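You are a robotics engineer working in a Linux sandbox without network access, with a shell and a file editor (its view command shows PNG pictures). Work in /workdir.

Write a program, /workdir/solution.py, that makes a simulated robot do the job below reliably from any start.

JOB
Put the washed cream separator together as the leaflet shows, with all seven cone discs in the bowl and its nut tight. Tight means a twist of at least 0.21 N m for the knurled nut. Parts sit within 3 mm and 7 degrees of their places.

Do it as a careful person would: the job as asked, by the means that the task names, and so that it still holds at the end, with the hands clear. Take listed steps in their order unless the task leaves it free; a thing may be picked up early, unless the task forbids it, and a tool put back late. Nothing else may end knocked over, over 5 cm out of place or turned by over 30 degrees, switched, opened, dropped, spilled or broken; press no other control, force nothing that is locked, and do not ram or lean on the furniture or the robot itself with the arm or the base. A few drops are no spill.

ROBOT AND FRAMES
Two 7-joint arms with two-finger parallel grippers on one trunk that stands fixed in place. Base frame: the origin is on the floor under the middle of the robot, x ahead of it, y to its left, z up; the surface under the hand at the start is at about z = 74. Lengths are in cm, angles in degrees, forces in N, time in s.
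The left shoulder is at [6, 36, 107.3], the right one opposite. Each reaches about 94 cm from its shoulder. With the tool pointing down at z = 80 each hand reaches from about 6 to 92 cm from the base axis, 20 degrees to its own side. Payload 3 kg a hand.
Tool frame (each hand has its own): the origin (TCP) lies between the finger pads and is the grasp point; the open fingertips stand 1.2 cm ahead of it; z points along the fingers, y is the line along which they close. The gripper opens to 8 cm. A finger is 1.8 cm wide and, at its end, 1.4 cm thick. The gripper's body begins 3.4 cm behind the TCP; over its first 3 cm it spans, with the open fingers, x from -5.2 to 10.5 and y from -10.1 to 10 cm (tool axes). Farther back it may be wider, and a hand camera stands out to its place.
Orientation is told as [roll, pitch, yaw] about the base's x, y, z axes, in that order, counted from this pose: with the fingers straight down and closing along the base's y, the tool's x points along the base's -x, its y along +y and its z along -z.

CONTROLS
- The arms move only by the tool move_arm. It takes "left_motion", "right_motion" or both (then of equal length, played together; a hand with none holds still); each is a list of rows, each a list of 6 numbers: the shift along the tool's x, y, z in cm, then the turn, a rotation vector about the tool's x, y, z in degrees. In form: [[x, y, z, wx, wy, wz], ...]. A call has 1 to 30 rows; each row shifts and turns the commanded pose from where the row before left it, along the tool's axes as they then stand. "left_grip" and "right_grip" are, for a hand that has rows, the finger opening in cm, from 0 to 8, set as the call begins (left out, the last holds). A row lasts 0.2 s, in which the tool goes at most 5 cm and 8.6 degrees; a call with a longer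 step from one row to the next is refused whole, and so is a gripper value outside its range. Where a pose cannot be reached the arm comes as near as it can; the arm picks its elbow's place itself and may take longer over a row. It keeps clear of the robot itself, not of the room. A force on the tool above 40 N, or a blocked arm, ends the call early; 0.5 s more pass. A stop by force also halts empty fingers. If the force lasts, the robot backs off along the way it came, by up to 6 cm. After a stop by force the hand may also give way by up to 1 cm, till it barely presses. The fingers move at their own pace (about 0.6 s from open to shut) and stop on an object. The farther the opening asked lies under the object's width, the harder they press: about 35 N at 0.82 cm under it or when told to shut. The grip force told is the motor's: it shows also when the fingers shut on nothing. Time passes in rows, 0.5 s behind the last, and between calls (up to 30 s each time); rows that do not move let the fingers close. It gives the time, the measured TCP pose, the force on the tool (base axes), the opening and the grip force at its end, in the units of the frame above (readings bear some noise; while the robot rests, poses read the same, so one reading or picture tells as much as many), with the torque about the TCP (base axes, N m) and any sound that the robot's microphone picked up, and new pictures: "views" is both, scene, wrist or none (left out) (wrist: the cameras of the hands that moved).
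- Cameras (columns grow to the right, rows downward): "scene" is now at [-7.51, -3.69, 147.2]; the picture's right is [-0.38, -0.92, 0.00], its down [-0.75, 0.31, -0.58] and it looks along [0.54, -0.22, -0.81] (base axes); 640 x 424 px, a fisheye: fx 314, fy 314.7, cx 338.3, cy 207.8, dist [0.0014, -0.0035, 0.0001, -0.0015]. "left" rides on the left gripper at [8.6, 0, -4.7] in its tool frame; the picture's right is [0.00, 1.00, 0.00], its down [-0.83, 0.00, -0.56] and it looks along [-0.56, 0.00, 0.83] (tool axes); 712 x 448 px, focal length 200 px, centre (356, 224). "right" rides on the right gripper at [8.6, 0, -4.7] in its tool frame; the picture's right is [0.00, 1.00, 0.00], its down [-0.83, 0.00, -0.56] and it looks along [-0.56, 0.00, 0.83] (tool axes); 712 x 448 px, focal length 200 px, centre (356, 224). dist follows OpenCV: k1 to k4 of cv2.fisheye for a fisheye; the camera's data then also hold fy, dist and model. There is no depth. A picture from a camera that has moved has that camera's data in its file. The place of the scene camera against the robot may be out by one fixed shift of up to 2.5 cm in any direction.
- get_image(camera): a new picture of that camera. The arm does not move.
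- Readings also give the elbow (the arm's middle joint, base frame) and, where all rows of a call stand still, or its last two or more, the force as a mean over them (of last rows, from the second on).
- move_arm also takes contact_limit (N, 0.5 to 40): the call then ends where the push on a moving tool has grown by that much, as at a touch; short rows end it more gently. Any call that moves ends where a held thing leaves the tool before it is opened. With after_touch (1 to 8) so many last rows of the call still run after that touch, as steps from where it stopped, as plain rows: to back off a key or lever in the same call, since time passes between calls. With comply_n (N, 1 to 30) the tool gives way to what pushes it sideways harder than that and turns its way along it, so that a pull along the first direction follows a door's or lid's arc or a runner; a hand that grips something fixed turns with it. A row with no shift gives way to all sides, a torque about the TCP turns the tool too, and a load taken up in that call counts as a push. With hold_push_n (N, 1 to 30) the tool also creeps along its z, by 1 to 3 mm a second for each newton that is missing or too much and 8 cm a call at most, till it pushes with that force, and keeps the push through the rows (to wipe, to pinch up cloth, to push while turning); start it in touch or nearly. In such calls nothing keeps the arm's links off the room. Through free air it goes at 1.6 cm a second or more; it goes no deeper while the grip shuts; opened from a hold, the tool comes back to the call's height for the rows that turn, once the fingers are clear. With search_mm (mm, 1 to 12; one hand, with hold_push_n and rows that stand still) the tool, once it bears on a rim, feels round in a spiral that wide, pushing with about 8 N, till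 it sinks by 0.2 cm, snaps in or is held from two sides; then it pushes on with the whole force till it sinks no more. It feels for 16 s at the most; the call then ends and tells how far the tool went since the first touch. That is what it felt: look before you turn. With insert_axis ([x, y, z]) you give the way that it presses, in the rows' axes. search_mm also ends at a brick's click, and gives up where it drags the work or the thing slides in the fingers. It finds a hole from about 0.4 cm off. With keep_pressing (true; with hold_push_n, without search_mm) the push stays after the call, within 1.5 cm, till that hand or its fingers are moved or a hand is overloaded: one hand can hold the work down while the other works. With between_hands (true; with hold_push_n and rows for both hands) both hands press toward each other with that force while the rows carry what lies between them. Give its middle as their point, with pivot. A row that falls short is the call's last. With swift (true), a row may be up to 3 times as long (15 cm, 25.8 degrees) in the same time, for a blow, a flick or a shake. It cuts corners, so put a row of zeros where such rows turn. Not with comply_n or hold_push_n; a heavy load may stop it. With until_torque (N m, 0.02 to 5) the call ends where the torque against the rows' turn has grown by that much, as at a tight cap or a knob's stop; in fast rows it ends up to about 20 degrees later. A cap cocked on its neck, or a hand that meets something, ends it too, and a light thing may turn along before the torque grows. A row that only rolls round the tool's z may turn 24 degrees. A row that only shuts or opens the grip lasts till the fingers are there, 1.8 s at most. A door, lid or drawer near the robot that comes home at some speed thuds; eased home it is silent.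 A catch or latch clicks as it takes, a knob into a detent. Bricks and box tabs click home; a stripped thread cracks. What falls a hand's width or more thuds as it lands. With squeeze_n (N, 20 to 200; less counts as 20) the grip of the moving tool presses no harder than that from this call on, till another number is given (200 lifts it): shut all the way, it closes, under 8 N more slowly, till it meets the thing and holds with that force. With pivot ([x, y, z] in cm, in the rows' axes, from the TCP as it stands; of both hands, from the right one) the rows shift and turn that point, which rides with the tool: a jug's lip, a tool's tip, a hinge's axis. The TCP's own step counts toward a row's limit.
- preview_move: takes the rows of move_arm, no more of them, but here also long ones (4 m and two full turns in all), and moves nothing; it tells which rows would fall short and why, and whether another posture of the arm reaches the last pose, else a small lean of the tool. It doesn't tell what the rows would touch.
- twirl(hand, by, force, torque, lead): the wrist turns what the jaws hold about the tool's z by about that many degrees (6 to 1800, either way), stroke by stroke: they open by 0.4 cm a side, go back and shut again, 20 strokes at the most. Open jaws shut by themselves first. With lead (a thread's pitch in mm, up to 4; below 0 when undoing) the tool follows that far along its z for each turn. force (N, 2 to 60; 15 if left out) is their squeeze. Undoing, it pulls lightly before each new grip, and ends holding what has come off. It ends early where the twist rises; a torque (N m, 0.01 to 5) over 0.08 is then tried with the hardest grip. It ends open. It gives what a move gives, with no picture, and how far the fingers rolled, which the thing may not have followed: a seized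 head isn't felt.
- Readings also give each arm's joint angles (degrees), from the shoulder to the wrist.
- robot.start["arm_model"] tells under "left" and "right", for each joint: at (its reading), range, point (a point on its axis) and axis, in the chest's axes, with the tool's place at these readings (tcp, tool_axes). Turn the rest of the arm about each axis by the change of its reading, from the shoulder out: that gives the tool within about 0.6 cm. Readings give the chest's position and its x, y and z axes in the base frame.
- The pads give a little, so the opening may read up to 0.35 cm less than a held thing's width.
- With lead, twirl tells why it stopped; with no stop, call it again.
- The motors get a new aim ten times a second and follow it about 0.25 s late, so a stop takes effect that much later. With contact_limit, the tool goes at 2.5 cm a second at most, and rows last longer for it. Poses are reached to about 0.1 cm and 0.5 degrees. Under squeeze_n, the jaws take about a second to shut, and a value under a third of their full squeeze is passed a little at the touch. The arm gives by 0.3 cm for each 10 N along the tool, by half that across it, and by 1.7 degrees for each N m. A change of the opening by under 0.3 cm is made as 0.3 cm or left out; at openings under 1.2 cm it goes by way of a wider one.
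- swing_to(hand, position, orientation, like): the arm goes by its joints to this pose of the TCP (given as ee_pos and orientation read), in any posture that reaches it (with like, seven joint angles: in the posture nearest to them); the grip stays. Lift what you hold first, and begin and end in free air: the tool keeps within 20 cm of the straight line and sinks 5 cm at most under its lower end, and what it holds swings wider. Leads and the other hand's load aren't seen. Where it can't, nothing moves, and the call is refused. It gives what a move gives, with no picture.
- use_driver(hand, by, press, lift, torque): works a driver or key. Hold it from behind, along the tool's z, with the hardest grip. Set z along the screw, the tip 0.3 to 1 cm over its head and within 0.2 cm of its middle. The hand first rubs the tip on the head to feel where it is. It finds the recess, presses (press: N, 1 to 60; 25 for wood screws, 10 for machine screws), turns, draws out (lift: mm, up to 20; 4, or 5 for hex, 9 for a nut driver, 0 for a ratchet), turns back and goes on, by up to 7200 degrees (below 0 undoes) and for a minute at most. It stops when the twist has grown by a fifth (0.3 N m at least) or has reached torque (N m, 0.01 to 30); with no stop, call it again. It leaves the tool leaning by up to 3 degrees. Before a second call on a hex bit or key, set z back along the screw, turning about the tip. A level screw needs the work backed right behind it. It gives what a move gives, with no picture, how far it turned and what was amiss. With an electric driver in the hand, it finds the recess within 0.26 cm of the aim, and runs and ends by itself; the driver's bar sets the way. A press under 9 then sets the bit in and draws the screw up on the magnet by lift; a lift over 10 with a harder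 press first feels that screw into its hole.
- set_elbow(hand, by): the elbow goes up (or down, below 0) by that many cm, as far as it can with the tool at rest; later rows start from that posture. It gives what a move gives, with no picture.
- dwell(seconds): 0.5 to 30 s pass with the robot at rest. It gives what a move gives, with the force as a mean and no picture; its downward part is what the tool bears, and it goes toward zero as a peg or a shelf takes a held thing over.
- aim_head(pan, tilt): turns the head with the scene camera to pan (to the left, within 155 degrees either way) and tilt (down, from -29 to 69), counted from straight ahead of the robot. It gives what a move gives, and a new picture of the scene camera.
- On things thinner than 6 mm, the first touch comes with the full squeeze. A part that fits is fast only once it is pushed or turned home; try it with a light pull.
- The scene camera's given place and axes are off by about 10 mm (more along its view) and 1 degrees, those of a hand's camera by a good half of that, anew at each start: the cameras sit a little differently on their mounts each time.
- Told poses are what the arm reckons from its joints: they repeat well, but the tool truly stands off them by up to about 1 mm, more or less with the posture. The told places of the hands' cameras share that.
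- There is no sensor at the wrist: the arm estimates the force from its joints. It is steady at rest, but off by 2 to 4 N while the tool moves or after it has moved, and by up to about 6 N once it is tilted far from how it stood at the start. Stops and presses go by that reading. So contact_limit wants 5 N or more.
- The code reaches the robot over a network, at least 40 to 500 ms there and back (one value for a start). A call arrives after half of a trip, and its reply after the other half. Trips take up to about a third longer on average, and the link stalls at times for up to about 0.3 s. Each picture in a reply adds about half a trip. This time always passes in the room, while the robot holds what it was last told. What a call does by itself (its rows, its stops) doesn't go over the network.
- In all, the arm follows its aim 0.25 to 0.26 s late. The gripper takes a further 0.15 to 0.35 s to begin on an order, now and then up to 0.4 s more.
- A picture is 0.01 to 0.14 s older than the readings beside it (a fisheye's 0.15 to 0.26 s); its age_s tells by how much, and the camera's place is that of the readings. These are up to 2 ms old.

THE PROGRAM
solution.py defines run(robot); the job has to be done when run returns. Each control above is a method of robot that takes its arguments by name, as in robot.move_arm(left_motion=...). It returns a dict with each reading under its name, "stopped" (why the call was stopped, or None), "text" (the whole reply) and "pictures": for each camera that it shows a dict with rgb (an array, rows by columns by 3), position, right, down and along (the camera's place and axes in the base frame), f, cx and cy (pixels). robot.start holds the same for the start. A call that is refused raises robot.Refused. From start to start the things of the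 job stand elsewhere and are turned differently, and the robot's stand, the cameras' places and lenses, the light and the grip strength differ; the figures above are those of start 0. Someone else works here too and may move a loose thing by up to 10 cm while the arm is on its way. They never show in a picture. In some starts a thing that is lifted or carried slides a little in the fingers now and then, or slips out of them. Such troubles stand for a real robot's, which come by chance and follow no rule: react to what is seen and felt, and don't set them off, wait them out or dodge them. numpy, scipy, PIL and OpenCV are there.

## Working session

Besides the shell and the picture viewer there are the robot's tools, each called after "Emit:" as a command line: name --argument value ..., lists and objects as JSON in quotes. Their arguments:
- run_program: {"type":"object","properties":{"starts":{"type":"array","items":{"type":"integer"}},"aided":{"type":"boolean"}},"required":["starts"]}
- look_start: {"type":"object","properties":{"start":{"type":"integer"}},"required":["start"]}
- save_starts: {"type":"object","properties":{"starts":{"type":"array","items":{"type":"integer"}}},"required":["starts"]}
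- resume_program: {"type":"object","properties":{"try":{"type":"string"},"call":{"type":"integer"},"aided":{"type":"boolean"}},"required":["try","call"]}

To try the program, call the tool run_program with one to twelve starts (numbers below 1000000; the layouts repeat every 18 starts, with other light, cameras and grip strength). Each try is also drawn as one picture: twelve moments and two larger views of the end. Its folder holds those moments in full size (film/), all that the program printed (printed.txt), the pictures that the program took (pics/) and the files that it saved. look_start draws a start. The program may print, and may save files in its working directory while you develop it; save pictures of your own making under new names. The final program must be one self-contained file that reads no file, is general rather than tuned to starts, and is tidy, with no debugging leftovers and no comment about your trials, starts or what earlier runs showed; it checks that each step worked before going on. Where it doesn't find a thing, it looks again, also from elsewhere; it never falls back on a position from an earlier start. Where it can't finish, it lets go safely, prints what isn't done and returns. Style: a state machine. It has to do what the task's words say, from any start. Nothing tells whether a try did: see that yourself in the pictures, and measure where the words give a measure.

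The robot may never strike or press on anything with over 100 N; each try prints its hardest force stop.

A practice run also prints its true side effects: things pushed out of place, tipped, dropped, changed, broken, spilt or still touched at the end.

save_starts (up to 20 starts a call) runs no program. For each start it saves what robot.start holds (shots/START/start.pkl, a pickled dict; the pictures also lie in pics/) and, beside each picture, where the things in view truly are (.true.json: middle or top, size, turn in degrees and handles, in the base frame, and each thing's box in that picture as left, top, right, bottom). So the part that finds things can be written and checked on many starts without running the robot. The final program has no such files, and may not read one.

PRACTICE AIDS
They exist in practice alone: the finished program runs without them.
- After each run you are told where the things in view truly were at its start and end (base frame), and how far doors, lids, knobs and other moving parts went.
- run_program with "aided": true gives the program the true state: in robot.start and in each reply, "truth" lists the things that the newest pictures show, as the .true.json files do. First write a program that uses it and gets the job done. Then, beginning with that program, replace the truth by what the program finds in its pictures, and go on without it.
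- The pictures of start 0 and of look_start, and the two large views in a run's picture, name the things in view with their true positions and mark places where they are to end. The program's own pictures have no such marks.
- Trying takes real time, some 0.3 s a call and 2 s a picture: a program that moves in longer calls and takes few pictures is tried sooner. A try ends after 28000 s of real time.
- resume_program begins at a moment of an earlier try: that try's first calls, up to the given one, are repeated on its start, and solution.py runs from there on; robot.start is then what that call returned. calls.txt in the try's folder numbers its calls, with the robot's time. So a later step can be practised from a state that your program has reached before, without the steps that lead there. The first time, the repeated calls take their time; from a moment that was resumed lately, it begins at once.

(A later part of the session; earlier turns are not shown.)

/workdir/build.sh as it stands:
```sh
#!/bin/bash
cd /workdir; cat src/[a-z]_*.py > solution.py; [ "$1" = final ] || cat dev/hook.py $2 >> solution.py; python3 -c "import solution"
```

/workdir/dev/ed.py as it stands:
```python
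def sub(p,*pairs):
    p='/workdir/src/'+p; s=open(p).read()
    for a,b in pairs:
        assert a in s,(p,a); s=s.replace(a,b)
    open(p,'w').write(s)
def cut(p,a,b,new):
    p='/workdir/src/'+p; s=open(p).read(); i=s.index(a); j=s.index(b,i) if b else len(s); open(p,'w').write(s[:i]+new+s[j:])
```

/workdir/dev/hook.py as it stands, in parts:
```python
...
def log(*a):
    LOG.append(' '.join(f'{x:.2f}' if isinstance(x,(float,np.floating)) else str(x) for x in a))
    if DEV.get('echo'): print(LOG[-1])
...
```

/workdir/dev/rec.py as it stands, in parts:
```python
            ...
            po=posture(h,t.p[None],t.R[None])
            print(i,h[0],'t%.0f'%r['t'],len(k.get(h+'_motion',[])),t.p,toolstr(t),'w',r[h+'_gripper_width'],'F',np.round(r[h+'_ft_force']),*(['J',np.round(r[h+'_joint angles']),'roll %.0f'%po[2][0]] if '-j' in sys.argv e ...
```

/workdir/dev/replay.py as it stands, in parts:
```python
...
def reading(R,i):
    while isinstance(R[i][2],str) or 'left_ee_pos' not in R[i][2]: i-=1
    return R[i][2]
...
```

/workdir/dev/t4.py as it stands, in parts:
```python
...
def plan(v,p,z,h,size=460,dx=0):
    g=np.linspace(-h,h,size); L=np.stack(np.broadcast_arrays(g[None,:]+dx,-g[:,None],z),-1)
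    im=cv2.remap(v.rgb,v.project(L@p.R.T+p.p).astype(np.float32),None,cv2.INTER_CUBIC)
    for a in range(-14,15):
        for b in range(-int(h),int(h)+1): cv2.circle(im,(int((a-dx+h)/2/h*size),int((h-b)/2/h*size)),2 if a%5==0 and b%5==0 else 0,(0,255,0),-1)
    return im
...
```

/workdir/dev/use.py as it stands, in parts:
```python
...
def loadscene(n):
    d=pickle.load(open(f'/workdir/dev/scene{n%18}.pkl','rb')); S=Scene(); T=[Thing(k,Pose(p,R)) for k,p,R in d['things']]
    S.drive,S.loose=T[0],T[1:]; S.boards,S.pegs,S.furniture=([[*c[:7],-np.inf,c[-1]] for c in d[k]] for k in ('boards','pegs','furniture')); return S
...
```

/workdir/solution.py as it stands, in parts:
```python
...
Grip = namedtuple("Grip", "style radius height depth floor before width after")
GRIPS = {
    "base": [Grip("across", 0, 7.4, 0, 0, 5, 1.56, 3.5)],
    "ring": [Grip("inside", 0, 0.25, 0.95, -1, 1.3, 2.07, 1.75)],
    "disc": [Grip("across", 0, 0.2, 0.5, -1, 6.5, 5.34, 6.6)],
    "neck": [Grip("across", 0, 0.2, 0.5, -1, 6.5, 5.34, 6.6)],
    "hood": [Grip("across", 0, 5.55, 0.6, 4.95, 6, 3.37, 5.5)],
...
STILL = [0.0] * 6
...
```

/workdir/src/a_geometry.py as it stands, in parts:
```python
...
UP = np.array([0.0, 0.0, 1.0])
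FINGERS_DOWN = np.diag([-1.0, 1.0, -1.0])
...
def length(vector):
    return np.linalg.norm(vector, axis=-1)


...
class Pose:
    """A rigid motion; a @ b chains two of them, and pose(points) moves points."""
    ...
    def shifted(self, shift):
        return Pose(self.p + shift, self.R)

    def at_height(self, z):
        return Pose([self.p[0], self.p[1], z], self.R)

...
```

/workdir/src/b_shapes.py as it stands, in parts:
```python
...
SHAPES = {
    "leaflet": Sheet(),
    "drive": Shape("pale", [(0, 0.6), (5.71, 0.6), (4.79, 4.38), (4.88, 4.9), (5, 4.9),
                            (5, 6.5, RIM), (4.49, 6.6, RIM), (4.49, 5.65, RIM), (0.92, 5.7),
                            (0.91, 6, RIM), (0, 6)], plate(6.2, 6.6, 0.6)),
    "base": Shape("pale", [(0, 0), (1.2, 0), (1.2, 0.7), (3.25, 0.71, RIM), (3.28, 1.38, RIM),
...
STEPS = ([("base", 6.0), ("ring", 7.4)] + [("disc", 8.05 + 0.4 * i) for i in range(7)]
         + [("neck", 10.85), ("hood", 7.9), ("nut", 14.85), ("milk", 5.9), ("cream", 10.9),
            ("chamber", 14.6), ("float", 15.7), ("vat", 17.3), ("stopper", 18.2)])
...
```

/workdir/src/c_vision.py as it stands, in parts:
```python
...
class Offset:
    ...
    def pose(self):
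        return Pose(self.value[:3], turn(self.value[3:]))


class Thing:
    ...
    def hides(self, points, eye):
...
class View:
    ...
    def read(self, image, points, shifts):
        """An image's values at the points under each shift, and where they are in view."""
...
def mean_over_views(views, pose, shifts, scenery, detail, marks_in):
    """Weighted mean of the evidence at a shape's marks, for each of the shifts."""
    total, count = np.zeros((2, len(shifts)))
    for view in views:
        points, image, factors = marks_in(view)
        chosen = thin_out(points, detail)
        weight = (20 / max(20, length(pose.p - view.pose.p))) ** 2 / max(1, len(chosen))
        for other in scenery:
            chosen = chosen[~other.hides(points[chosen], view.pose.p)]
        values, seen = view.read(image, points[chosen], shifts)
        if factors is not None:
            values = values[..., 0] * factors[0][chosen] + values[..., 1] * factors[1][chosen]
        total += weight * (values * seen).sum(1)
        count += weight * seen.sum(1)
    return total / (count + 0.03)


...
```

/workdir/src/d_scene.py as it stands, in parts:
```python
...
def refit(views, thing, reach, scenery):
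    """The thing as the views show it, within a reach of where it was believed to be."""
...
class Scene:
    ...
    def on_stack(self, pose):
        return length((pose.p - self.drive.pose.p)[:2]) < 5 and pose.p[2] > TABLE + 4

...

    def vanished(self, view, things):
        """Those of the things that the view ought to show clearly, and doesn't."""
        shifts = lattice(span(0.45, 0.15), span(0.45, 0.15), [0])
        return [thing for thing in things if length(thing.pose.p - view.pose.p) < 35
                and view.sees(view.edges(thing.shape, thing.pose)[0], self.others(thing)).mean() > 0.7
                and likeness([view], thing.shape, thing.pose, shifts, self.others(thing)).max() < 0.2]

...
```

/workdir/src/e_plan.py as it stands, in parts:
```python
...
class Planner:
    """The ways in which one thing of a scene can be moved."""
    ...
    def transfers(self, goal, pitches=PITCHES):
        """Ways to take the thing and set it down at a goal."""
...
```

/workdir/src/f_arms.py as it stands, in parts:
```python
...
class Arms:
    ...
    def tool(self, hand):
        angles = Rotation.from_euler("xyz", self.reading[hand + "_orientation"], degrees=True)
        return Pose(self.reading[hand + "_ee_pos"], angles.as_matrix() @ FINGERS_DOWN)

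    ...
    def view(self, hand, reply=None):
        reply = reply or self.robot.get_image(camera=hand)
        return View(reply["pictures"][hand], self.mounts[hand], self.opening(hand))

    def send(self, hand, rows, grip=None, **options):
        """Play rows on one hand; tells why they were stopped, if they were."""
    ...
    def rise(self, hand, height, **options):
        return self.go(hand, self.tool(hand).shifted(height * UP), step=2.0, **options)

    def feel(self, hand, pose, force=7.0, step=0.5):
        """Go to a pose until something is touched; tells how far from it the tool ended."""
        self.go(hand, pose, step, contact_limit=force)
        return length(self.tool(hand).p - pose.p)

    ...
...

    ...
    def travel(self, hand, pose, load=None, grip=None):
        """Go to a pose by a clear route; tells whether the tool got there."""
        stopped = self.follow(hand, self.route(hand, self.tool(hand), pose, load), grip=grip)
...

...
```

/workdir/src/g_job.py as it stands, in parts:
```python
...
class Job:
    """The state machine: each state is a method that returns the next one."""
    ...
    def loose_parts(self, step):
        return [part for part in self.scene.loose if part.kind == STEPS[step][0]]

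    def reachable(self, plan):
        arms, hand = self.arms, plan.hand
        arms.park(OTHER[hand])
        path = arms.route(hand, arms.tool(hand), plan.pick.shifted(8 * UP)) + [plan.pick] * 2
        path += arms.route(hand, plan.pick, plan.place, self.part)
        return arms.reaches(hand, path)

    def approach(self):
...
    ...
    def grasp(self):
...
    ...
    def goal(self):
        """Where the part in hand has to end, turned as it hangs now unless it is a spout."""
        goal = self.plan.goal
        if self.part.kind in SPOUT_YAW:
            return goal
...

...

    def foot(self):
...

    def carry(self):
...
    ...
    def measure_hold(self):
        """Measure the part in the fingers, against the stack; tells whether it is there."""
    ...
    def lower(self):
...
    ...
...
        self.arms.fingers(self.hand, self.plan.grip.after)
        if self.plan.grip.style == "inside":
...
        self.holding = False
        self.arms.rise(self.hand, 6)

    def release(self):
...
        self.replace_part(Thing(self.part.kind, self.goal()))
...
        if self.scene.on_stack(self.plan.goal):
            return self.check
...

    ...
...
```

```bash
        """How awkward it will be to bring the thing from a pose to its seat at a later step."""
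        future = Planner(self.scene.at_step(step, self.thing), Thing(self.kind, pose))
        return min((plan.cost for plan in future.transfers(self.scene.seat(step))), default=np.inf)

    def free_poses(self, margin=1.5):
        """Poses in which the thing could stand clear of everything, the handiest first."""
        scene, radius = self.scene, self.thing.shape.radius
        if self.kind == "stopper":
            yield scene.holder
            return
        spots = scene.drive.pose(lattice(np.arange(-18, 19, 2), span(50, 2), [0]))
        spots = spots[scene.on_table(spots, radius + 2.5 + margin)]
        room = clearance(np.insert(spots, 3, radius, axis=1), self.everything)
        reach = np.min([length(spots - shoulder(hand)) for hand in HANDS], 0)
        merit = (np.minimum(room, 7) - 0.12 * length(spots - self.thing.pose.p)
                 - 6 * ramp(reach, 70, 85))
        merit[room < margin] = -np.inf
        while np.isfinite(merit.max()):
            spot = spots[merit.argmax()]
            merit[length(spots - spot) < 7] = -np.inf
            for yaw in range(0, 360, 45) if self.kind in SPOUT_YAW else (0,):
                pose = Pose(spot, spin(yaw))
                footprint = balls_of(Thing(self.kind, pose)) * [1, 1, 0, 1] + [0, 0, TABLE, 0]
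                if clearance(footprint, self.everything).min() > 1:
                    yield pose

    def detours(self, step):
        """Ways to move the thing to a free spot from which it is easy to take at its step."""
        plans = []
        for pose in self.free_poses():
            ways = self.transfers(pose)[:3]
            later = self.cost_at_step(step, pose) if ways else np.inf
            plans += [plan._replace(cost=plan.cost + later) for plan in ways if later < AWKWARD]
            if len(plans) >= 12:
                break
        return cheapest_first(plans)

    def turnovers(self):
        """Ways to set an upturned thing on its edge, from where it tips back onto its foot."""
        for tilt in range(25, int(self.thing.pose.tilt) - 40, 18):
            for pose in itertools.islice(self.free_poses(margin=4), 2):
                goals = [Pose(pose.p, turn(tilt * heading(yaw))) for yaw in range(0, 360, 60)]
                lift = (TABLE - self.thing.shape.lowest(goals[0])) * UP
                yield from cheapest_first(
                    plan for goal in goals
                    for plan in self.transfers(goal.shifted(lift), range(-180, 180, 10)))[:3]

    def set_downs(self, plan, hold):
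        """Ways to put the thing, which is in the hand, down on a free spot."""
        yaws = np.zeros(1) if self.kind in SPOUT_YAW else np.arange(0, 360, 7.5)
        for pose in self.free_poses():
            costs = self.costs(plan.hand, pose, hold, yaws, plan.grip.after)
            if costs.min() < AWKWARD / 2:
                place = pose @ Pose(R=spin(yaws[costs.argmin()])) @ hold
                yield plan._replace(place=place, goal=pose)

    def presses(self):
        """Hands and poses that put the shut fingertips on the thing, where it stands highest."""
        pose, shape = self.thing.pose, self.thing.shape
        if self.kind == "stopper":
            sides = [(pose(shape.height * UP), unit(shoulder(hand) - pose.p)) for hand in HANDS]
        else:
            yaws = bearing(pose.R[2]) + span(30 if pose.tilt > 4 else 150, 30)
            sides = [(pose(2.75 * heading(yaw) + 0.4 * UP), pose.R @ heading(yaw)) for yaw in yaws]
        options, ways = lattice(range(0, 360, 15), [0, 12, 24, 36]), []
        for hand, (point, outward) in itertools.product(HANDS, sides):
            R = attitude(options[:, 0], options[:, 1:] * unit(np.cross(UP, outward)))
            p = point - 1.2 * R[:, :, 2]
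            costs = pose_costs(hand, p, R, 0, self.around, 10) + (options[:, 1] / 8) ** 2
            costs[touches(BODY_BALLS, p - UP, R, self.scene.stack)
                  | touches(finger_balls(0), p + UP, R, self.scene.stack)] = np.inf
            ways.append((costs.min(), hand, Pose(p[costs.argmin()], R[costs.argmin()])))
        return [way[1:] for way in sorted(ways, key=lambda way: way[0]) if np.isfinite(way[0])]


''')
sub('e_plan.py',('(8, 16, 23, 29, 34, 39, 45, 52, 58) for way in (-1, 1)]','(8, 16, 23, 29, 34, 39, 45, 52, 58, 64, 70)\n                 for way in (-1, 1)]'),
('(R[:, 2, 2] > -0.45)','(R[:, 2, 2] > -0.3)'),
('''    return Pose(p + max(0, grip.floor - lowest_tip(Pose(p, R), 0)) * UP, R)''','''    too_low = max(0, grip.floor - lowest_tip(Pose(p, R), 0)) if abs(pitch) < 75 else 0
    return Pose(p + too_low * UP, R)'''),
('''1.3, 2.07, 1.75)],''','''1.3, 2.07, 1.75),
             Grip("wall", 2.75, 0.25, 0.95, -1, 1.8, 0.32, 1.5)],'''))
E
python3 /tmp/e.py; cat > src/g_job.py <<'E'
# ---------------------------------------------------------------------------- the job

NAMES = {"base": "bowl base", "ring": "rubber ring", "disc": "cone disc", "neck": "necked disc",
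         "hood": "bowl hood", "nut": "knurled nut", "milk": "milk spout", "cream": "cream spout",
         "chamber": "float chamber", "float": "float", "vat": "milk vat", "stopper": "stopper"}
# How far above its seat a part begins to go onto what carries it.
ENTRY = {"base": 1.5, "milk": 0.7, "cream": 0.7, "chamber": 0.7, "float": 0.4, "vat": 0.7,
         "stopper": 1.55}
NUT_THREAD, NUT_LEAD_MM, NUT_TORQUE = 0.85, 1.5, 0.3
MOST_ATTEMPTS = 12


class GiveUp(Exception):
    """The job can't go on."""


def is_seated(thing, seat):
    """Whether a thing is seen at a seat, well within what the job allows."""
    miss = thing.pose.p - seat.p
    turned = abs(wrap(thing.pose.yaw - seat.yaw)) if thing.kind in SPOUT_YAW else 0
    return (thing.score > SEEN and abs(miss[2]) < 0.25 and max(thing.pose.tilt, turned) < 4.5
            and length(miss[:2]) < (0.22 if thing.kind == "float" else 0.4))


class Job:
    """The state machine: each state is a method that returns the next one."""

    def __init__(self, robot):
        self.scene = Scene()
        self.arms = Arms(robot, self.scene)
        self.hand = HANDS[0]
        self.part = self.plan = self.hold = None
        self.holding = False
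        self.tried, self.set_aside = [], []

    @property
    def step(self):
        return len(self.scene.stack)

    @property
    def seat(self):
        return self.scene.seat(self.step)

    @property
    def tool(self):
        return self.arms.tool(self.hand)

    def run(self):
        state = self.survey
        try:
            while state:
                state = state()
        except (GiveUp, self.arms.robot.Refused) as reason:
            self.give_up(reason)

    # ------------------------------------------------------------------ finding everything

    def survey(self):
        """State: look over the table, calibrate the cameras by the drive and find everything."""
        arms, scene = self.arms, self.scene
        views = [arms.view(hand, arms.reading) for hand in HANDS]
        for tour in TOURS:
            views += arms.look_over_table(*tour)
            if not scene.drive and scene.find_drive(views):
                views += self.look_round_drive(views)
            if scene.drive and scene.find_parts(views):
                for _ in range(2):
                    scene.calibrate(views)
                scene.find_furniture(views)
                return self.choose
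        raise GiveUp("not found: " + ", ".join(NAMES[kind] for kind in scene.missing()))

    def look_round_drive(self, views):
        """Views of the drive from all sides, which tell how the cameras sit on the hands."""
        arms, scene, close = self.arms, self.scene, []
        for hand in HANDS:
            for yaw in np.array([50, -30, -110, -190]) * SIDE[hand]:
                close += arms.look_at(hand, scene.drive.pose(5 * UP), [23], yaw)
        for own in by_camera(views + close):
            scene.drive = Thing("drive", find_mount(own, scene.drive))
            adjust(own, [scene.drive], (4, 3, 2), offsets=[own[0].mount, scene.drive.offset])
        scene.calibrate(views + close)
        return close

    # ------------------------------------------------------------------ taking a part

    def choose(self):
        """State: choose the part to move next, and how."""
        if self.step == len(STEPS):
            return self.finish
        for self.part, self.plan in self.options():
            if self.reachable(self.plan):
                self.count_attempt(self.plan.hand, self.plan.pick)
                return self.approach
        raise GiveUp(f"there is no way to take the {NAMES[STEPS[self.step][0]]}")

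    def count_attempt(self, hand, pose):
        self.hand = hand
        self.tried.append(pose)
        if len(self.tried) > MOST_ATTEMPTS:
            raise GiveUp(f"the {NAMES[self.part.kind]} would not go into its place")

    def options(self):
        """Parts with their plans: first those that the growing stack would shut in."""
        scene = self.scene
        for step in range(self.step + 1, len(STEPS)):
            for part in self.loose_parts(step):
                beside = length(part.pose.p - scene.drive.pose.p) < 24
                if beside and part.kind not in (*RACK_HEIGHT, *self.set_aside):
                    self.set_aside.append(part.kind)
                    planner = Planner(scene, part)
                    if planner.cost_at_step(step, part.pose) > AWKWARD:
                        yield from ((part, plan) for plan in planner.detours(step)[:6])
        parts = self.loose_parts(self.step)
        parts = [part for part in parts if scene.on_stack(part.pose)] or parts
        direct = [(part, plan) for part in parts
                  for plan in Planner(scene, part).transfers(self.seat)]
        direct.sort(key=lambda option: self.cost_of(option[1]))
        yield from (option for option in direct[:8] if self.cost_of(option[1]) < 1.5 * AWKWARD)
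        for part in parts:
            plans = sorted(Planner(scene, part).detours(self.step), key=self.cost_of)
            yield from ((part, plan) for plan in plans)
        yield from direct
        for part in parts:
            yield from ((part, plan) for plan in Planner(scene, part).turnovers())

    def cost_of(self, plan):
        """A plan's cost: less for the hand at work, more for a grip that has been tried."""
        tries = sum(plan.pick.is_near(pose, 1.5, 6) for pose in self.tried)
        return plan.cost - 2 * (plan.hand == self.hand) + 5 * tries

    def loose_parts(self, step):
        return [part for part in self.scene.loose if part.kind == STEPS[step][0]]

    def reachable(self, plan):
        arms, hand = self.arms, plan.hand
        arms.park(OTHER[hand])
        path = arms.route(hand, arms.tool(hand), plan.pick.shifted(8 * UP)) + [plan.pick] * 2
        path += arms.route(hand, plan.pick, plan.place, self.part)
        return arms.reaches(hand, path)

    def approach(self):
        """State: go over the part and see whether it and its neighbours still lie there."""
        arms, scene, plan = self.arms, self.scene, self.plan
        if not arms.travel(self.hand, plan.pick.shifted(8 * UP), grip=plan.grip.before):
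            return self.choose
        views = [arms.view(self.hand)]
        if self.part.kind == "base" or self.part.pose.tilt > 3:
            arms.feel(self.hand, plan.pick.shifted(5 * UP) @ Pose([0, 1.5, 0]))
            views.append(arms.view(self.hand))
        found = refit(views, self.part, 0.9, scene.others(self.part))
        if found.score < SEEN:
            return self.find
        self.replace_part(found)
        gone = scene.vanished(views[0], scene.loose)
        if gone and len(self.tried) < MOST_ATTEMPTS / 3:
            self.part = gone[0]
            return self.find
        return self.grasp

    def replace_part(self, part):
        self.scene.loose[self.scene.loose.index(self.part)] = part
        self.part = part

    def grasp(self):
        """State: go down round the part and grip it; beside a flat one, down to the table."""
        arms, hand, grip, part = self.arms, self.hand, self.plan.grip, self.part
        pick = part.pose @ self.plan.hold
        back = unit(UP - pick.R[2, 1] * pick.R[:, 1])
        ground = TABLE + BOARD * self.scene.over_board(pick.p)
        blocked = max(0, ground - lowest_tip(pick, grip.before))
        arms.feel(hand, pick.shifted((3 + blocked) * back))
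        if blocked:
            arms.feel(hand, pick.shifted((0.4 + blocked) * back))
            short = arms.feel(hand, pick.shifted((blocked - 0.4) * back), 5, step=0.1) - 0.4
        else:
            short = arms.feel(hand, pick)
            if short > 0.25:
                short = arms.feel(hand, pick)
        if short < 0.45:
            squeeze = 25 if part.kind in ("disc", "neck") else 200
            arms.fingers(hand, 2.6 if grip.style == "inside" else 0, squeeze_n=squeeze)
            self.hold = part.pose.inverse() @ self.tool
            self.holding = self.feels_part()
            if self.holding:
                return self.carry
            arms.fingers(hand, grip.before)
        arms.rise(hand, 8)
        return self.choose if len(self.tried) < 2 else self.find

    def feels_part(self):
        """Whether the opening fits the part; a thin wall feels much like nothing at all."""
        return abs(self.arms.opening(self.hand) - self.plan.grip.width) < 0.4

    # ------------------------------------------------------------------ putting it in place

    def goal(self):
        """Where the part in hand has to end, turned as it hangs now unless it is a spout."""
        goal = self.plan.goal
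        if self.part.kind in SPOUT_YAW:
            return goal
        return goal @ Pose(R=spin((goal.inverse() @ self.plan.place @ self.hold.inverse()).yaw))

    def held_pose(self):
        return self.tool @ self.hold.inverse()

    def foot(self):
        return self.held_pose().p[2]

    def carry(self):
        """State: bring the part over its place and measure how it sits in the fingers."""
        top = self.plan.goal.p[2] + (2 if self.part.kind == "stopper" else 1)
        if self.scene.on_stack(self.plan.goal):
            top = max([TABLE + 7.5] + [t.pose.p[2] + t.shape.height for t in self.scene.stack])
        for _ in range(3):
            over = self.goal().at_height(top + 1.5) @ self.hold
            arrived = self.arms.travel(self.hand, over, self.part)
            if not self.measure_hold():
                return self.lost
            if arrived:
                return self.lower
        return self.put_down

    def measure_hold(self):
        """Measure the part in the fingers, against the stack; tells whether it is there."""
        arms, scene, tool = self.arms, self.scene, self.tool
        self.replace_part(Thing(self.part.kind, self.held_pose()))
        view = arms.view(self.hand)
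        if scene.on_stack(self.part.pose):
            scene.register(view)
        held = refit_held([view], self.part, tool, scene.others(self.part))
        felt = self.feels_part() and arms.opening(self.hand) > 0.06
        if held.score > (SEEN / 2 if felt else SEEN) and self.feels_part():
            self.hold = held.pose.inverse() @ tool
            self.replace_part(held)
            return True
        return felt

    def lower(self):
        """State: lower the part into its place, by touch; measure again if it won't go in."""
        arms, hand, kind = self.arms, self.hand, self.part.kind
        if not self.scene.on_stack(self.plan.goal):
            arms.go(hand, self.goal().at_height(self.foot()) @ self.hold, step=1)
            arms.feel(hand, self.goal().shifted(-0.4 * UP) @ self.hold, step=0.3)
            return self.release
        for _ in range(3):
            done = self.set_on() if kind in ENTRY else self.thread_on()
            if done or not self.feels_part():
                return self.release
            arms.rise(hand, 1.5)
            if not self.measure_hold():
                return self.lost
        return self.put_down

    def thread_on(self):
        """Lower a part of the bowl over the post, as far as the hand can follow it."""
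        arms, hand, kind = self.arms, self.hand, self.part.kind
        arms.feel(hand, self.goal().at_height(POST_TOP + 0.6) @ self.hold)
        end = release_pose(kind, self.goal().shifted(-0.5 * UP), self.hold)
        arms.feel(hand, end @ self.hold, step=0.2 if kind == "nut" else 0.5)
        return self.foot() < max(self.seat.p[2], end.p[2]) + (0.2 if kind == "nut" else 0.3)

    def set_on(self):
        """Lower a part to just over its seat, measure it once more and press it home."""
        arms, hand = self.arms, self.hand
        entry = self.seat.p[2] + ENTRY[self.part.kind]
        if self.foot() > entry + 2.5:
            arms.go(hand, self.goal().at_height(self.foot()) @ self.hold, step=1)
            arms.feel(hand, self.goal().at_height(entry + 1.2) @ self.hold)
            if not self.measure_hold():
                return False
        arms.feel(hand, self.goal().at_height(entry + 0.4) @ self.hold)
        arms.feel(hand, self.goal().shifted(-0.4 * UP) @ self.hold, 6, step=0.2)
        if self.part.kind == "stopper":
            return self.foot() < entry + 0.25 and self.push_stopper()
        if not self.is_home() and self.part.kind == "base":
            self.turn_onto_spindle()
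        elif not self.is_home():
            arms.feel(hand, self.goal().shifted(-0.4 * UP) @ self.hold, 10, step=0.2)
        return self.is_home()

    def is_home(self):
        return self.foot() < self.seat.p[2] + 0.3

    def push_stopper(self):
        """Feel for the outlet and push the stopper in; tells whether it has taken."""
        self.arms.send(self.hand, [STILL] * 2, hold_push_n=15, search_mm=4,
                       insert_axis=(-self.tool.R[2]).tolist())
        return self.measure_hold() and self.foot() < self.seat.p[2] + 0.95

    def turn_onto_spindle(self):
        """Turn the bowl base under a light push until its square socket drops on."""
        arms, hand = self.arms, self.hand
        for change in [6] * 8 + [-6] * 16:
            tool, axis = self.tool, Pose(self.held_pose().p)
            path = [axis @ Pose(R=spin(change * share)) @ axis.inverse() @ tool
                    for share in (1 / 3, 2 / 3, 1, 1)]
            arms.follow(hand, path, hold_push_n=6, insert_axis=(-tool.R[2]).tolist())
            if self.foot() < self.seat.p[2] + 0.8:
                arms.feel(hand, self.tool.shifted(-1.2 * UP), 9, step=0.2)
                return

    def let_go(self):
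        self.arms.fingers(self.hand, self.plan.grip.after)
        if self.plan.grip.style == "inside":
            self.arms.fingers(self.hand, 3.2 if self.scene.on_stack(self.tool) else 1.3)
        self.holding = False
        self.arms.rise(self.hand, 6)

    def release(self):
        """State: open the fingers and lift the hand clear."""
        self.replace_part(Thing(self.part.kind, self.goal()))
        self.let_go()
        if self.scene.on_stack(self.plan.goal):
            return self.check
        return self.choose if self.plan.goal.tilt < 3 else self.find

    def look_at_seat(self, seat):
        """The part as it is seen at a seat; if in doubt, from other sides too."""
        arms, scene, views = self.arms, self.scene, []
        expected = found = Thing(self.part.kind, seat)
        for yaw in (None, 20, -100):
            new = ([arms.view(self.hand)] if yaw is None else
                   arms.look_at(self.hand, expected.middle, [19, 23], yaw * SIDE[self.hand]))
            for view in new:
                scene.register(view)
                views.append(view)
                found = refit_seated(views, expected, scene.others(self.part))
            if is_seated(found, seat):
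                break
        return found

    def check(self):
        """State: see whether the part sits in its place."""
        found = self.look_at_seat(self.seat)
        if not is_seated(found, self.seat):
            return self.find
        self.replace_part(found)
        return self.tighten if found.kind == "nut" else self.accept

    def accept(self):
        """State: count the part as one of the stack."""
        kind, seat = self.part.kind, self.seat
        if kind in CASINGS:
            seat = Pose(self.part.pose.at_height(seat.p[2]).p, seat.R)
        self.scene.loose.remove(self.part)
        self.scene.stack.append(Thing(kind, seat.shifted(-NUT_THREAD * (kind == "nut") * UP)))
        self.tried = []
        return self.choose

    # ------------------------------------------------------------------ the nut

    def tighten(self):
        """State: screw the nut down until the wrist feels the torque, and see that it is down."""
        arms, home = self.arms, self.seat.shifted(-NUT_THREAD * UP)
        self.replace_part(Thing("nut", self.seat))
        for self.plan in Planner(self.scene, self.part).transfers(self.seat, [0]):
            if self.reachable(self.plan):
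                break
        self.count_attempt(self.plan.hand, self.plan.pick)
        arms.travel(self.hand, self.plan.pick.shifted(3 * UP), grip=self.plan.grip.before)
        arms.feel(self.hand, self.plan.pick.shifted(2 * UP))
        tight = any(self.screw(home, turns) for turns in (3, 1, 1))
        arms.rise(self.hand, 6)
        if tight and is_seated(self.look_at_seat(home), home):
            return self.accept
        return self.find

    def screw(self, home, rounds):
        """Run the nut down for some rounds, then try it with a firm grip; tells if it is tight."""
        arms, hand = self.arms, self.hand
        for _ in range(rounds):
            arms.feel(hand, Pose(home.p + 1.9 * UP, attitude(yaw_of(self.tool))))
            if arms.twirl(hand, by=850, force=20, torque=NUT_TORQUE, lead=NUT_LEAD_MM):
                break
        arms.go(hand, self.tool.shifted(2 * UP))
        arms.turn_to(hand, Pose(home.p + 3.5 * UP, self.plan.pick.R))
        arms.feel(hand, Pose(home.p + 1.55 * UP, self.plan.pick.R))
        return arms.try_twist(hand, NUT_TORQUE + 0.1, self.plan.grip) > NUT_TORQUE

    # ------------------------------------------------------------------ when things go wrong

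    def put_down(self):
        """State: choose a free spot for the part in hand, so as to take it afresh."""
        arms, hand = self.arms, self.hand
        self.count_attempt(hand, self.plan.pick)
        for plan in Planner(self.scene, self.part).set_downs(self.plan, self.hold):
            if arms.reaches(hand, arms.route(hand, self.tool, plan.place, self.part)):
                self.plan = plan
                return self.carry
        raise GiveUp(f"there is no free spot for the {NAMES[self.part.kind]}")

    def lost(self):
        """State: the part has left the fingers."""
        self.let_go()
        return self.find

    def find(self):
        """State: look for a part that is not where it was believed to be."""
        arms, scene, kind = self.arms, self.scene, self.part.kind
        scene.loose.remove(self.part)
        spot = self.part.pose.at_height(TABLE + 2).p
        hints = [Thing(kind, self.seat).middle] if scene.on_stack(self.part.pose) else []
        nearby = arms.look_round((hints + [spot])[0], [30, 36])
        for tour in (None, *TOURS):
            views = nearby + (arms.look_over_table(*tour) if tour else [])
            for middle in hints + scene.strays(views, kind):
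                close = arms.look_round(middle, [20, 24, 30])
                self.part = fit_anyhow(close, kind, middle, scene.things)
                if self.part.score > 1.25 * SEEN and not scene.knows(self.part):
                    scene.loose.append(self.part)
                    return self.judge
        raise GiveUp(f"the {NAMES[kind]} is not to be found")

    def judge(self):
        """State: decide what to do with a part that has been found again."""
        part = self.part
        if part.kind != STEPS[self.step][0]:
            return self.choose
        if is_seated(part, self.seat):
            return self.tighten if part.kind == "nut" else self.accept
        aside, above = length((part.pose.p - self.seat.p)[:2]), part.pose.p[2] - self.seat.p[2]
        if part.kind == "nut" and aside < 0.4 and above < 0:
            return self.tighten
        if part.kind in THREADED and aside < 2 and part.pose.tilt < 50:
            return self.press
        if part.kind == "stopper" and aside < 0.4 and part.pose.tilt < 12:
            return self.press
        return self.choose

    def press(self):
        """State: with shut fingers, press down a part that has stuck above its seat."""
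        arms, stopper = self.arms, self.part.kind == "stopper"
        for hand, pose in Planner(self.scene, self.part).presses():
            arms.park(OTHER[hand])
            if arms.reaches(hand, arms.route(hand, arms.tool(hand), pose)):
                self.count_attempt(hand, pose)
                depth = self.part.pose.p[2] - self.seat.p[2] + 1.3
                arms.travel(hand, pose.shifted(5 * UP), grip=0)
                arms.feel(hand, pose.shifted(0.7 * UP))
                arms.feel(hand, pose.shifted(-depth * UP), 32 if stopper else 8, step=0.15)
                arms.rise(hand, 8, grip=5)
                return self.check
        return self.choose

    # ------------------------------------------------------------------ the end

    def finish(self):
        """State: take both hands away."""
        for hand in (self.hand, OTHER[self.hand]):
            self.arms.park(hand)
        if self.step == len(STEPS):
            print("The separator is put together and its nut is tight.")

    def give_up(self, reason):
        """Put back what is in the hand, take the hands away and tell what is left to do."""
        with contextlib.suppress(self.arms.robot.Refused):
            if self.holding:
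                self.arms.travel(self.hand, self.plan.pick.shifted(4 * UP), self.part)
                self.arms.feel(self.hand, self.tool.at_height(TABLE))
                self.let_go()
            if self.scene.drive:
                self.finish()
        left = ", ".join(NAMES[kind] for kind, _ in STEPS[self.step:])
        print(f"Stopped: {reason}. Not done: {left}.")


def run(robot):
    Job(robot).run()
E
cat > /tmp/e.py <<'E'
exec(open('/workdir/dev/ed.py').read())
sub('f_arms.py',('''def between(start, end, yaw_change=None, step=4.0):''','''def yaw_of(tool):
    return Pose(R=tool.R @ FINGERS_DOWN).yaw


def between(start, end, yaw_change=0.0, step=4.0):'''),
('''    (yaw0, tilt0), (yaw1, tilt1) = ((Pose(R=pose.R @ FINGERS_DOWN).yaw, lean(-pose.R[:, 2]))
                                    for pose in (start, end))
    yaw = (yaw_change or 0) + wrap(yaw1 - yaw0 - (yaw_change or 0))
''','''    (yaw0, tilt0), (yaw1, tilt1) = ((yaw_of(pose), lean(-pose.R[:, 2])) for pose in (start, end))
    yaw = yaw_change + wrap(yaw1 - yaw0 - yaw_change)
'''))
cut('f_arms.py','    def route(','    def look_over_table','''    def twirl(self, hand, **options):
        self.reading = self.robot.twirl(hand=hand, **options)
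        return self.reading["stopped"]

    def try_twist(self, hand, torque, grip):
        """Grip and turn clockwise up to a torque; gives the twist that the open fingers shed."""
        gripped = abs(self.fingers(hand, 0, squeeze_n=200) - grip.width) < 0.4
        self.send(hand, [[0, 0, 0, 0, 0, 1.0]] * 30, until_torque=torque)
        twist = self.reading[hand + "_wrist_torque"][2]
        self.fingers(hand, grip.after)
        return gripped * abs(twist - self.reading[hand + "_wrist_torque"][2])

    def yaw_change(self, hand, start, end):
        """About how far to turn between two poses so that the wrist keeps within its range."""
        ends = np.array([start.p, end.p])
        roll = posture(hand, ends, np.array([start.R, end.R]))[2]
        if length(start.p - self.tool(hand).p) < 0.01:
            roll[0] = SIDE[hand] * self.reading[hand + "_joint angles"][6]
        return np.diff(roll + bearing(ends - shoulder(hand)))[0]

    def turn_to(self, hand, pose):
        tool = self.tool(hand)
        self.follow(hand, between(tool, pose, self.yaw_change(hand, tool, pose)))

    def route(self, hand, start, end, load=None):
        """A path that rises only as far as the hand and its load need to clear everything."""
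        yaw_change = self.yaw_change(hand, start, end)
        balls = [BODY_BALLS, finger_balls(self.opening(hand))]
        if load:
            balls.append(balls_of(Thing(load.kind, start.inverse() @ load.pose)))
        else:
            balls += [finger_balls(2), finger_balls(8)]
        columns = self.scene.columns(self.scene.others(load))
        columns = [row for row in columns if row[-1] < WALL_TOP]
        for height in min(start.p[2], end.p[2]) + np.arange(40):
            above = [pose.at_height(max(height, pose.p[2])) for pose in (start, end)]
            dense = above[:1] + between(*above, yaw_change, step=1.5)
            p, R = np.array([pose.p for pose in dense]), np.array([pose.R for pose in dense])
            swept = np.hstack([carried(np.vstack(balls), p, R), posture(hand, p, R)[3]])
            over_table = (swept[..., 2] - swept[..., 3]).min() - TABLE
            if min(clearance(swept, columns).min(), over_table) > 1.3 or height > 116:
                break
        step = 3.0 if load else 4.5
        return (between(start, above[0], step=2.5) + between(*above, yaw_change, step)
                + above[1:] + between(above[1], end, step=2.5))

    def reaches(self, hand, path):
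        """Whether the robot itself expects to follow a path."""
        rows = rows_of([self.tool(hand)] + [path[i] for i in thin_out(path, 30)])
        try:
            reply = self.robot.preview_move(**{hand + "_motion": rows})
        except self.robot.Refused:
            return False
        return "every row is in reach" in reply["text"]

    def travel(self, hand, pose, load=None, grip=None):
        """Go to a pose by a clear route; tells whether the tool got there."""
        stopped = self.follow(hand, self.route(hand, self.tool(hand), pose, load), grip=grip)
        return not stopped and self.tool(hand).is_near(pose, 1.5, 4)

    def park(self, hand):
        """Take a hand out of the other's way, keeping it off the wall."""
        y = np.clip(self.scene.drive.pose.p[1] + 48, 32, 46) if hand == "left" else -46
        rest = Pose([32, y, 108], attitude(0))
        if length(self.tool(hand).p - rest.p) > 3:
            self.travel(hand, rest)

    def look_at(self, hand, target, distances, yaw):
        """A view of a target from about a yaw, as a list of one or, if out of reach, none."""
        self.park(OTHER[hand])
        for pose in viewpoints(self.scene, hand, target, distances, yaw + span(30, 15)):
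            if self.reaches(hand, self.route(hand, self.tool(hand), pose)):
                self.travel(hand, pose, grip=8)
                return [self.view(hand)]
        return []

    def look_round(self, target, distances):
        """Views of a target from three sides."""
        views = []
        for hand in sorted(HANDS, key=lambda hand: length(target - shoulder(hand))):
            for yaw in np.array([75, 0, -75, -150]) * SIDE[hand] + bearing(target - shoulder(hand)):
                if len(views) < 3:
                    views += self.look_at(hand, target, distances, yaw)
        return views

''')
sub('e_plan.py',('def viewpoints(scene, hand, target, distances, yaws, pitches=(0,)):','def viewpoints(scene, hand, target, distances, yaws):'),
('''    options = lattice(yaws, pitches, [0, 10, 20, 30], distances)
    R = attitude(options[:, 0], options[:, 2:3] * outward) @ turn(options[:, 1:2] * [0, 1, 0])
    p = target - (R @ LENS(options[:, 3:] * UP)[..., None])[..., 0]
''','''    yaws, leans, distances = lattice(yaws, [0, 10, 20, 30, 42], distances).T
    R = attitude(yaws, np.outer(leans, outward))
    p = target - (R @ LENS(np.outer(distances, UP))[..., None])[..., 0]
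'''),
('''             + (options[:, 2] / 10) ** 2 + abs(options[:, 0] - np.mean(yaws)) / 60)''','''             + (leans / 10) ** 2 + abs(yaws - yaws.mean()) / 60 + distances / 4)'''))
E
python3 /tmp/e.py; python3 - <<'E'
s=open('/workdir/dev/hook.py').read()
s=s.replace("'try',s.attempts","'try',len(s.tried)").replace("('check','choose'),('check','tighten'),('tighten','choose')","('check','accept'),('check','tighten'),('tighten','accept')").replace("tighten lost find'","tighten lost find judge press put_down'")
s=s.replace("def _state(name):","""_fa=fit_anyhow
def fit_anyhow(views,kind,middle,scenery):
    t=_fa(views,kind,middle,scenery); log('  #%d'%(len(REC)-1),'anyhow',kind,len(views),'at',middle,'->',t.middle,'tilt %.0f'%t.pose.tilt,'score',t.score,_err(t)); return t
_tw=Arms.try_twist
def _tw2(s,*a):
    x=_tw(s,*a); log('  twist',x,[(r[a[0]+'_wrist_torque'][2],r[a[0]+'_orientation'][2]) for n,k,r in REC[-4:]]); return x
Arms.try_twist=_tw2
def _state(name):""")
open('/workdir/dev/hook.py','w').write(s)
s=open('/workdir/dev/t_plan.py').read().replace("; J.step+=1","").replace("J.plan=P;","J.hand=P.hand;")
open('/workdir/dev/t_plan.py','w').write(s)
E
python3 dev/t_plan.py 2 3 8 9 15
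```

```text
2 nu:R23(15)* ba:R ri:L L L L L L L L ne:L ho:L nu:L mi:R* mi:L cr:R ch:R fl:R va:R st:L  30
3 nu:L23(13)* ba:L ri:L L8 L8 L8 L8 L8 L8 L8 ne:L8 ho:L nu:L8 mi:R(9) cr:R8 ch:R8 fl:R8 va:R st:L  14
8 ho:L34(24)* mi:R* ba:L23(12) ri:L8 L L L L L8 L8 L8 ne:L ho:L nu:L8 mi:R cr:R ch:R fl:R16(12) va:R23(12) st:L8  26
9 mi:R* fl:L16(16)* ba:R8 ri:R16(11) R R R R R R R8(7) ne:R ho:L16(7) nu:R8 mi:R cr:R ch:R fl:L16(7) va:R st:R16(9)  28
15 ba:L ri:L R R R R R R R ne:R8 ho:L nu:R mi:R(10) cr:R8 ch:R8 fl:R8 va:R st:R  9
```

```bash
cd /workdir && export OMP_NUM_THREADS=1; cat > /tmp/e.py <<'E'
exec(open('/workdir/dev/ed.py').read())
sub('d_scene.py',('''    def vanished(self''','''    def knows(self, thing):
        """Whether a match is only a second sight of a known thing."""
        reach = 0.22 if self.on_stack(thing.pose) else 1.0
        return any(length(thing.middle - other.middle) < reach for other in self.things
                   if other.shape.colour == thing.shape.colour)

    def vanished(self'''))
sub('c_vision.py',('''        for other in scenery:
            chosen = chosen[~other.hides(points[chosen], view.pose.p)]
''','''        for other in scenery:
            hidden = other.hides(points[chosen], view.pose.p)
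            chosen = chosen[~hidden]
            count += 0.3 * weight * hidden.sum()
'''))
E
python3 /tmp/e.py; cat > dev/x_stop.py <<'E'
_survey=Job.survey
def _x(J):
    _survey(J); S=J.scene; A=J.arms; DEV['state']='x'
    for gi,g in enumerate([GRIPS['stopper'][0],Grip("across",0,4.5,0,0,3.4,0.8,3.2)]):
        GRIPS['stopper']=[g]; vat=J.loose_parts(16)[0]; goal=Pose(vat.pose.p+.9*UP); J.part=J.loose_parts(17)[0]
        for J.plan in Planner(S,J.part).transfers(goal)[:8]:
            if J.reachable(J.plan): break
        else: log('no plan'); continue
        h=J.hand=J.plan.hand; log('GRIP',gi,h,Pose(R=J.plan.place.R@FINGERS_DOWN).tilt); J.approach(); J.grasp()
        A.travel(h,J.goal().at_height(82)@J.hold,J.part); J.measure_hold()
        for i,off in enumerate(([.25,0,0],[0,.25,0],[-.15,-.15,0])):
            A.feel(h,J.goal().at_height(goal.p[2]+2.6)@J.hold); J.measure_hold()
            v=refit([A.view(h)],vat,.3,[J.part]); J.plan=J.plan._replace(goal=Pose(v.pose.p+.9*UP)); off=J.tool.R@off*[1,1,0]
            A.feel(h,J.goal().at_height(goal.p[2]+1.95).shifted(off)@J.hold); A.feel(h,J.goal().shifted(off-.4*UP)@J.hold,6,step=.2); z=J.foot()-goal.p[2]
            A.send(h,[STILL]*2,hold_push_n=30 if gi and i==2 else 8,search_mm=4,insert_axis=(-J.tool.R[2]).tolist())
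            log('  touch',z,'after',J.held_pose().p-J.goal().p,'F',A.reading[h+'_ft_force'],'t',A.reading['t']-REC[-2][2]['t']); J.measure_hold(); log('   measured',J.held_pose().p-J.goal().p,J.held_pose().tilt)
        if gi: J.let_go()
        else:
            A.rise(h,8); J.measure_hold(); J.put_down(); J.carry(); J.lower(); J.release()
    J.tried=[]; J.set_aside=[k for k in SHAPES if k not in('hood','nut')]; del STEPS[12:]; del STEPS[2:10]
    return J.choose
Job.survey=_x
_screw=Job.screw
def _s(J,home,r):
    x=_screw(J,home,r)
    if x:
        for tq in (.4,.6,.9,1.5):
            J.arms.feel(J.hand,Pose(home.p+1.55*UP,J.plan.pick.R)); log('tq',tq); J.arms.try_twist(J.hand,tq,J.plan.grip)
    return x
Job.screw=_s
E
./build.sh dev dev/x_stop.py; python3 - <<'E'
exec(open('/workdir/dev/use.py').read())
for n in range(18):
    S=loadscene(n); g=lambda k:[t for t in S.loose if t.kind==k][0]; P=Planner(S,g('stopper')).transfers(Pose(g('vat').pose.p+.9*UP)); print(n,round(P[0].cost,1) if P else None,end=' | ')
E
```

```text
0 24.3 | 1 50.7 | 2 None | 3 20.8 | 4 None | 5 None | 6 None | 7 None | 8 None | 9 6.2 | 10 13.3 | 11 None | 12 10.0 | 13 0.8 | 14 5.3 | 15 1.1 | 16 9.5 | 17 10.5 | 
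```

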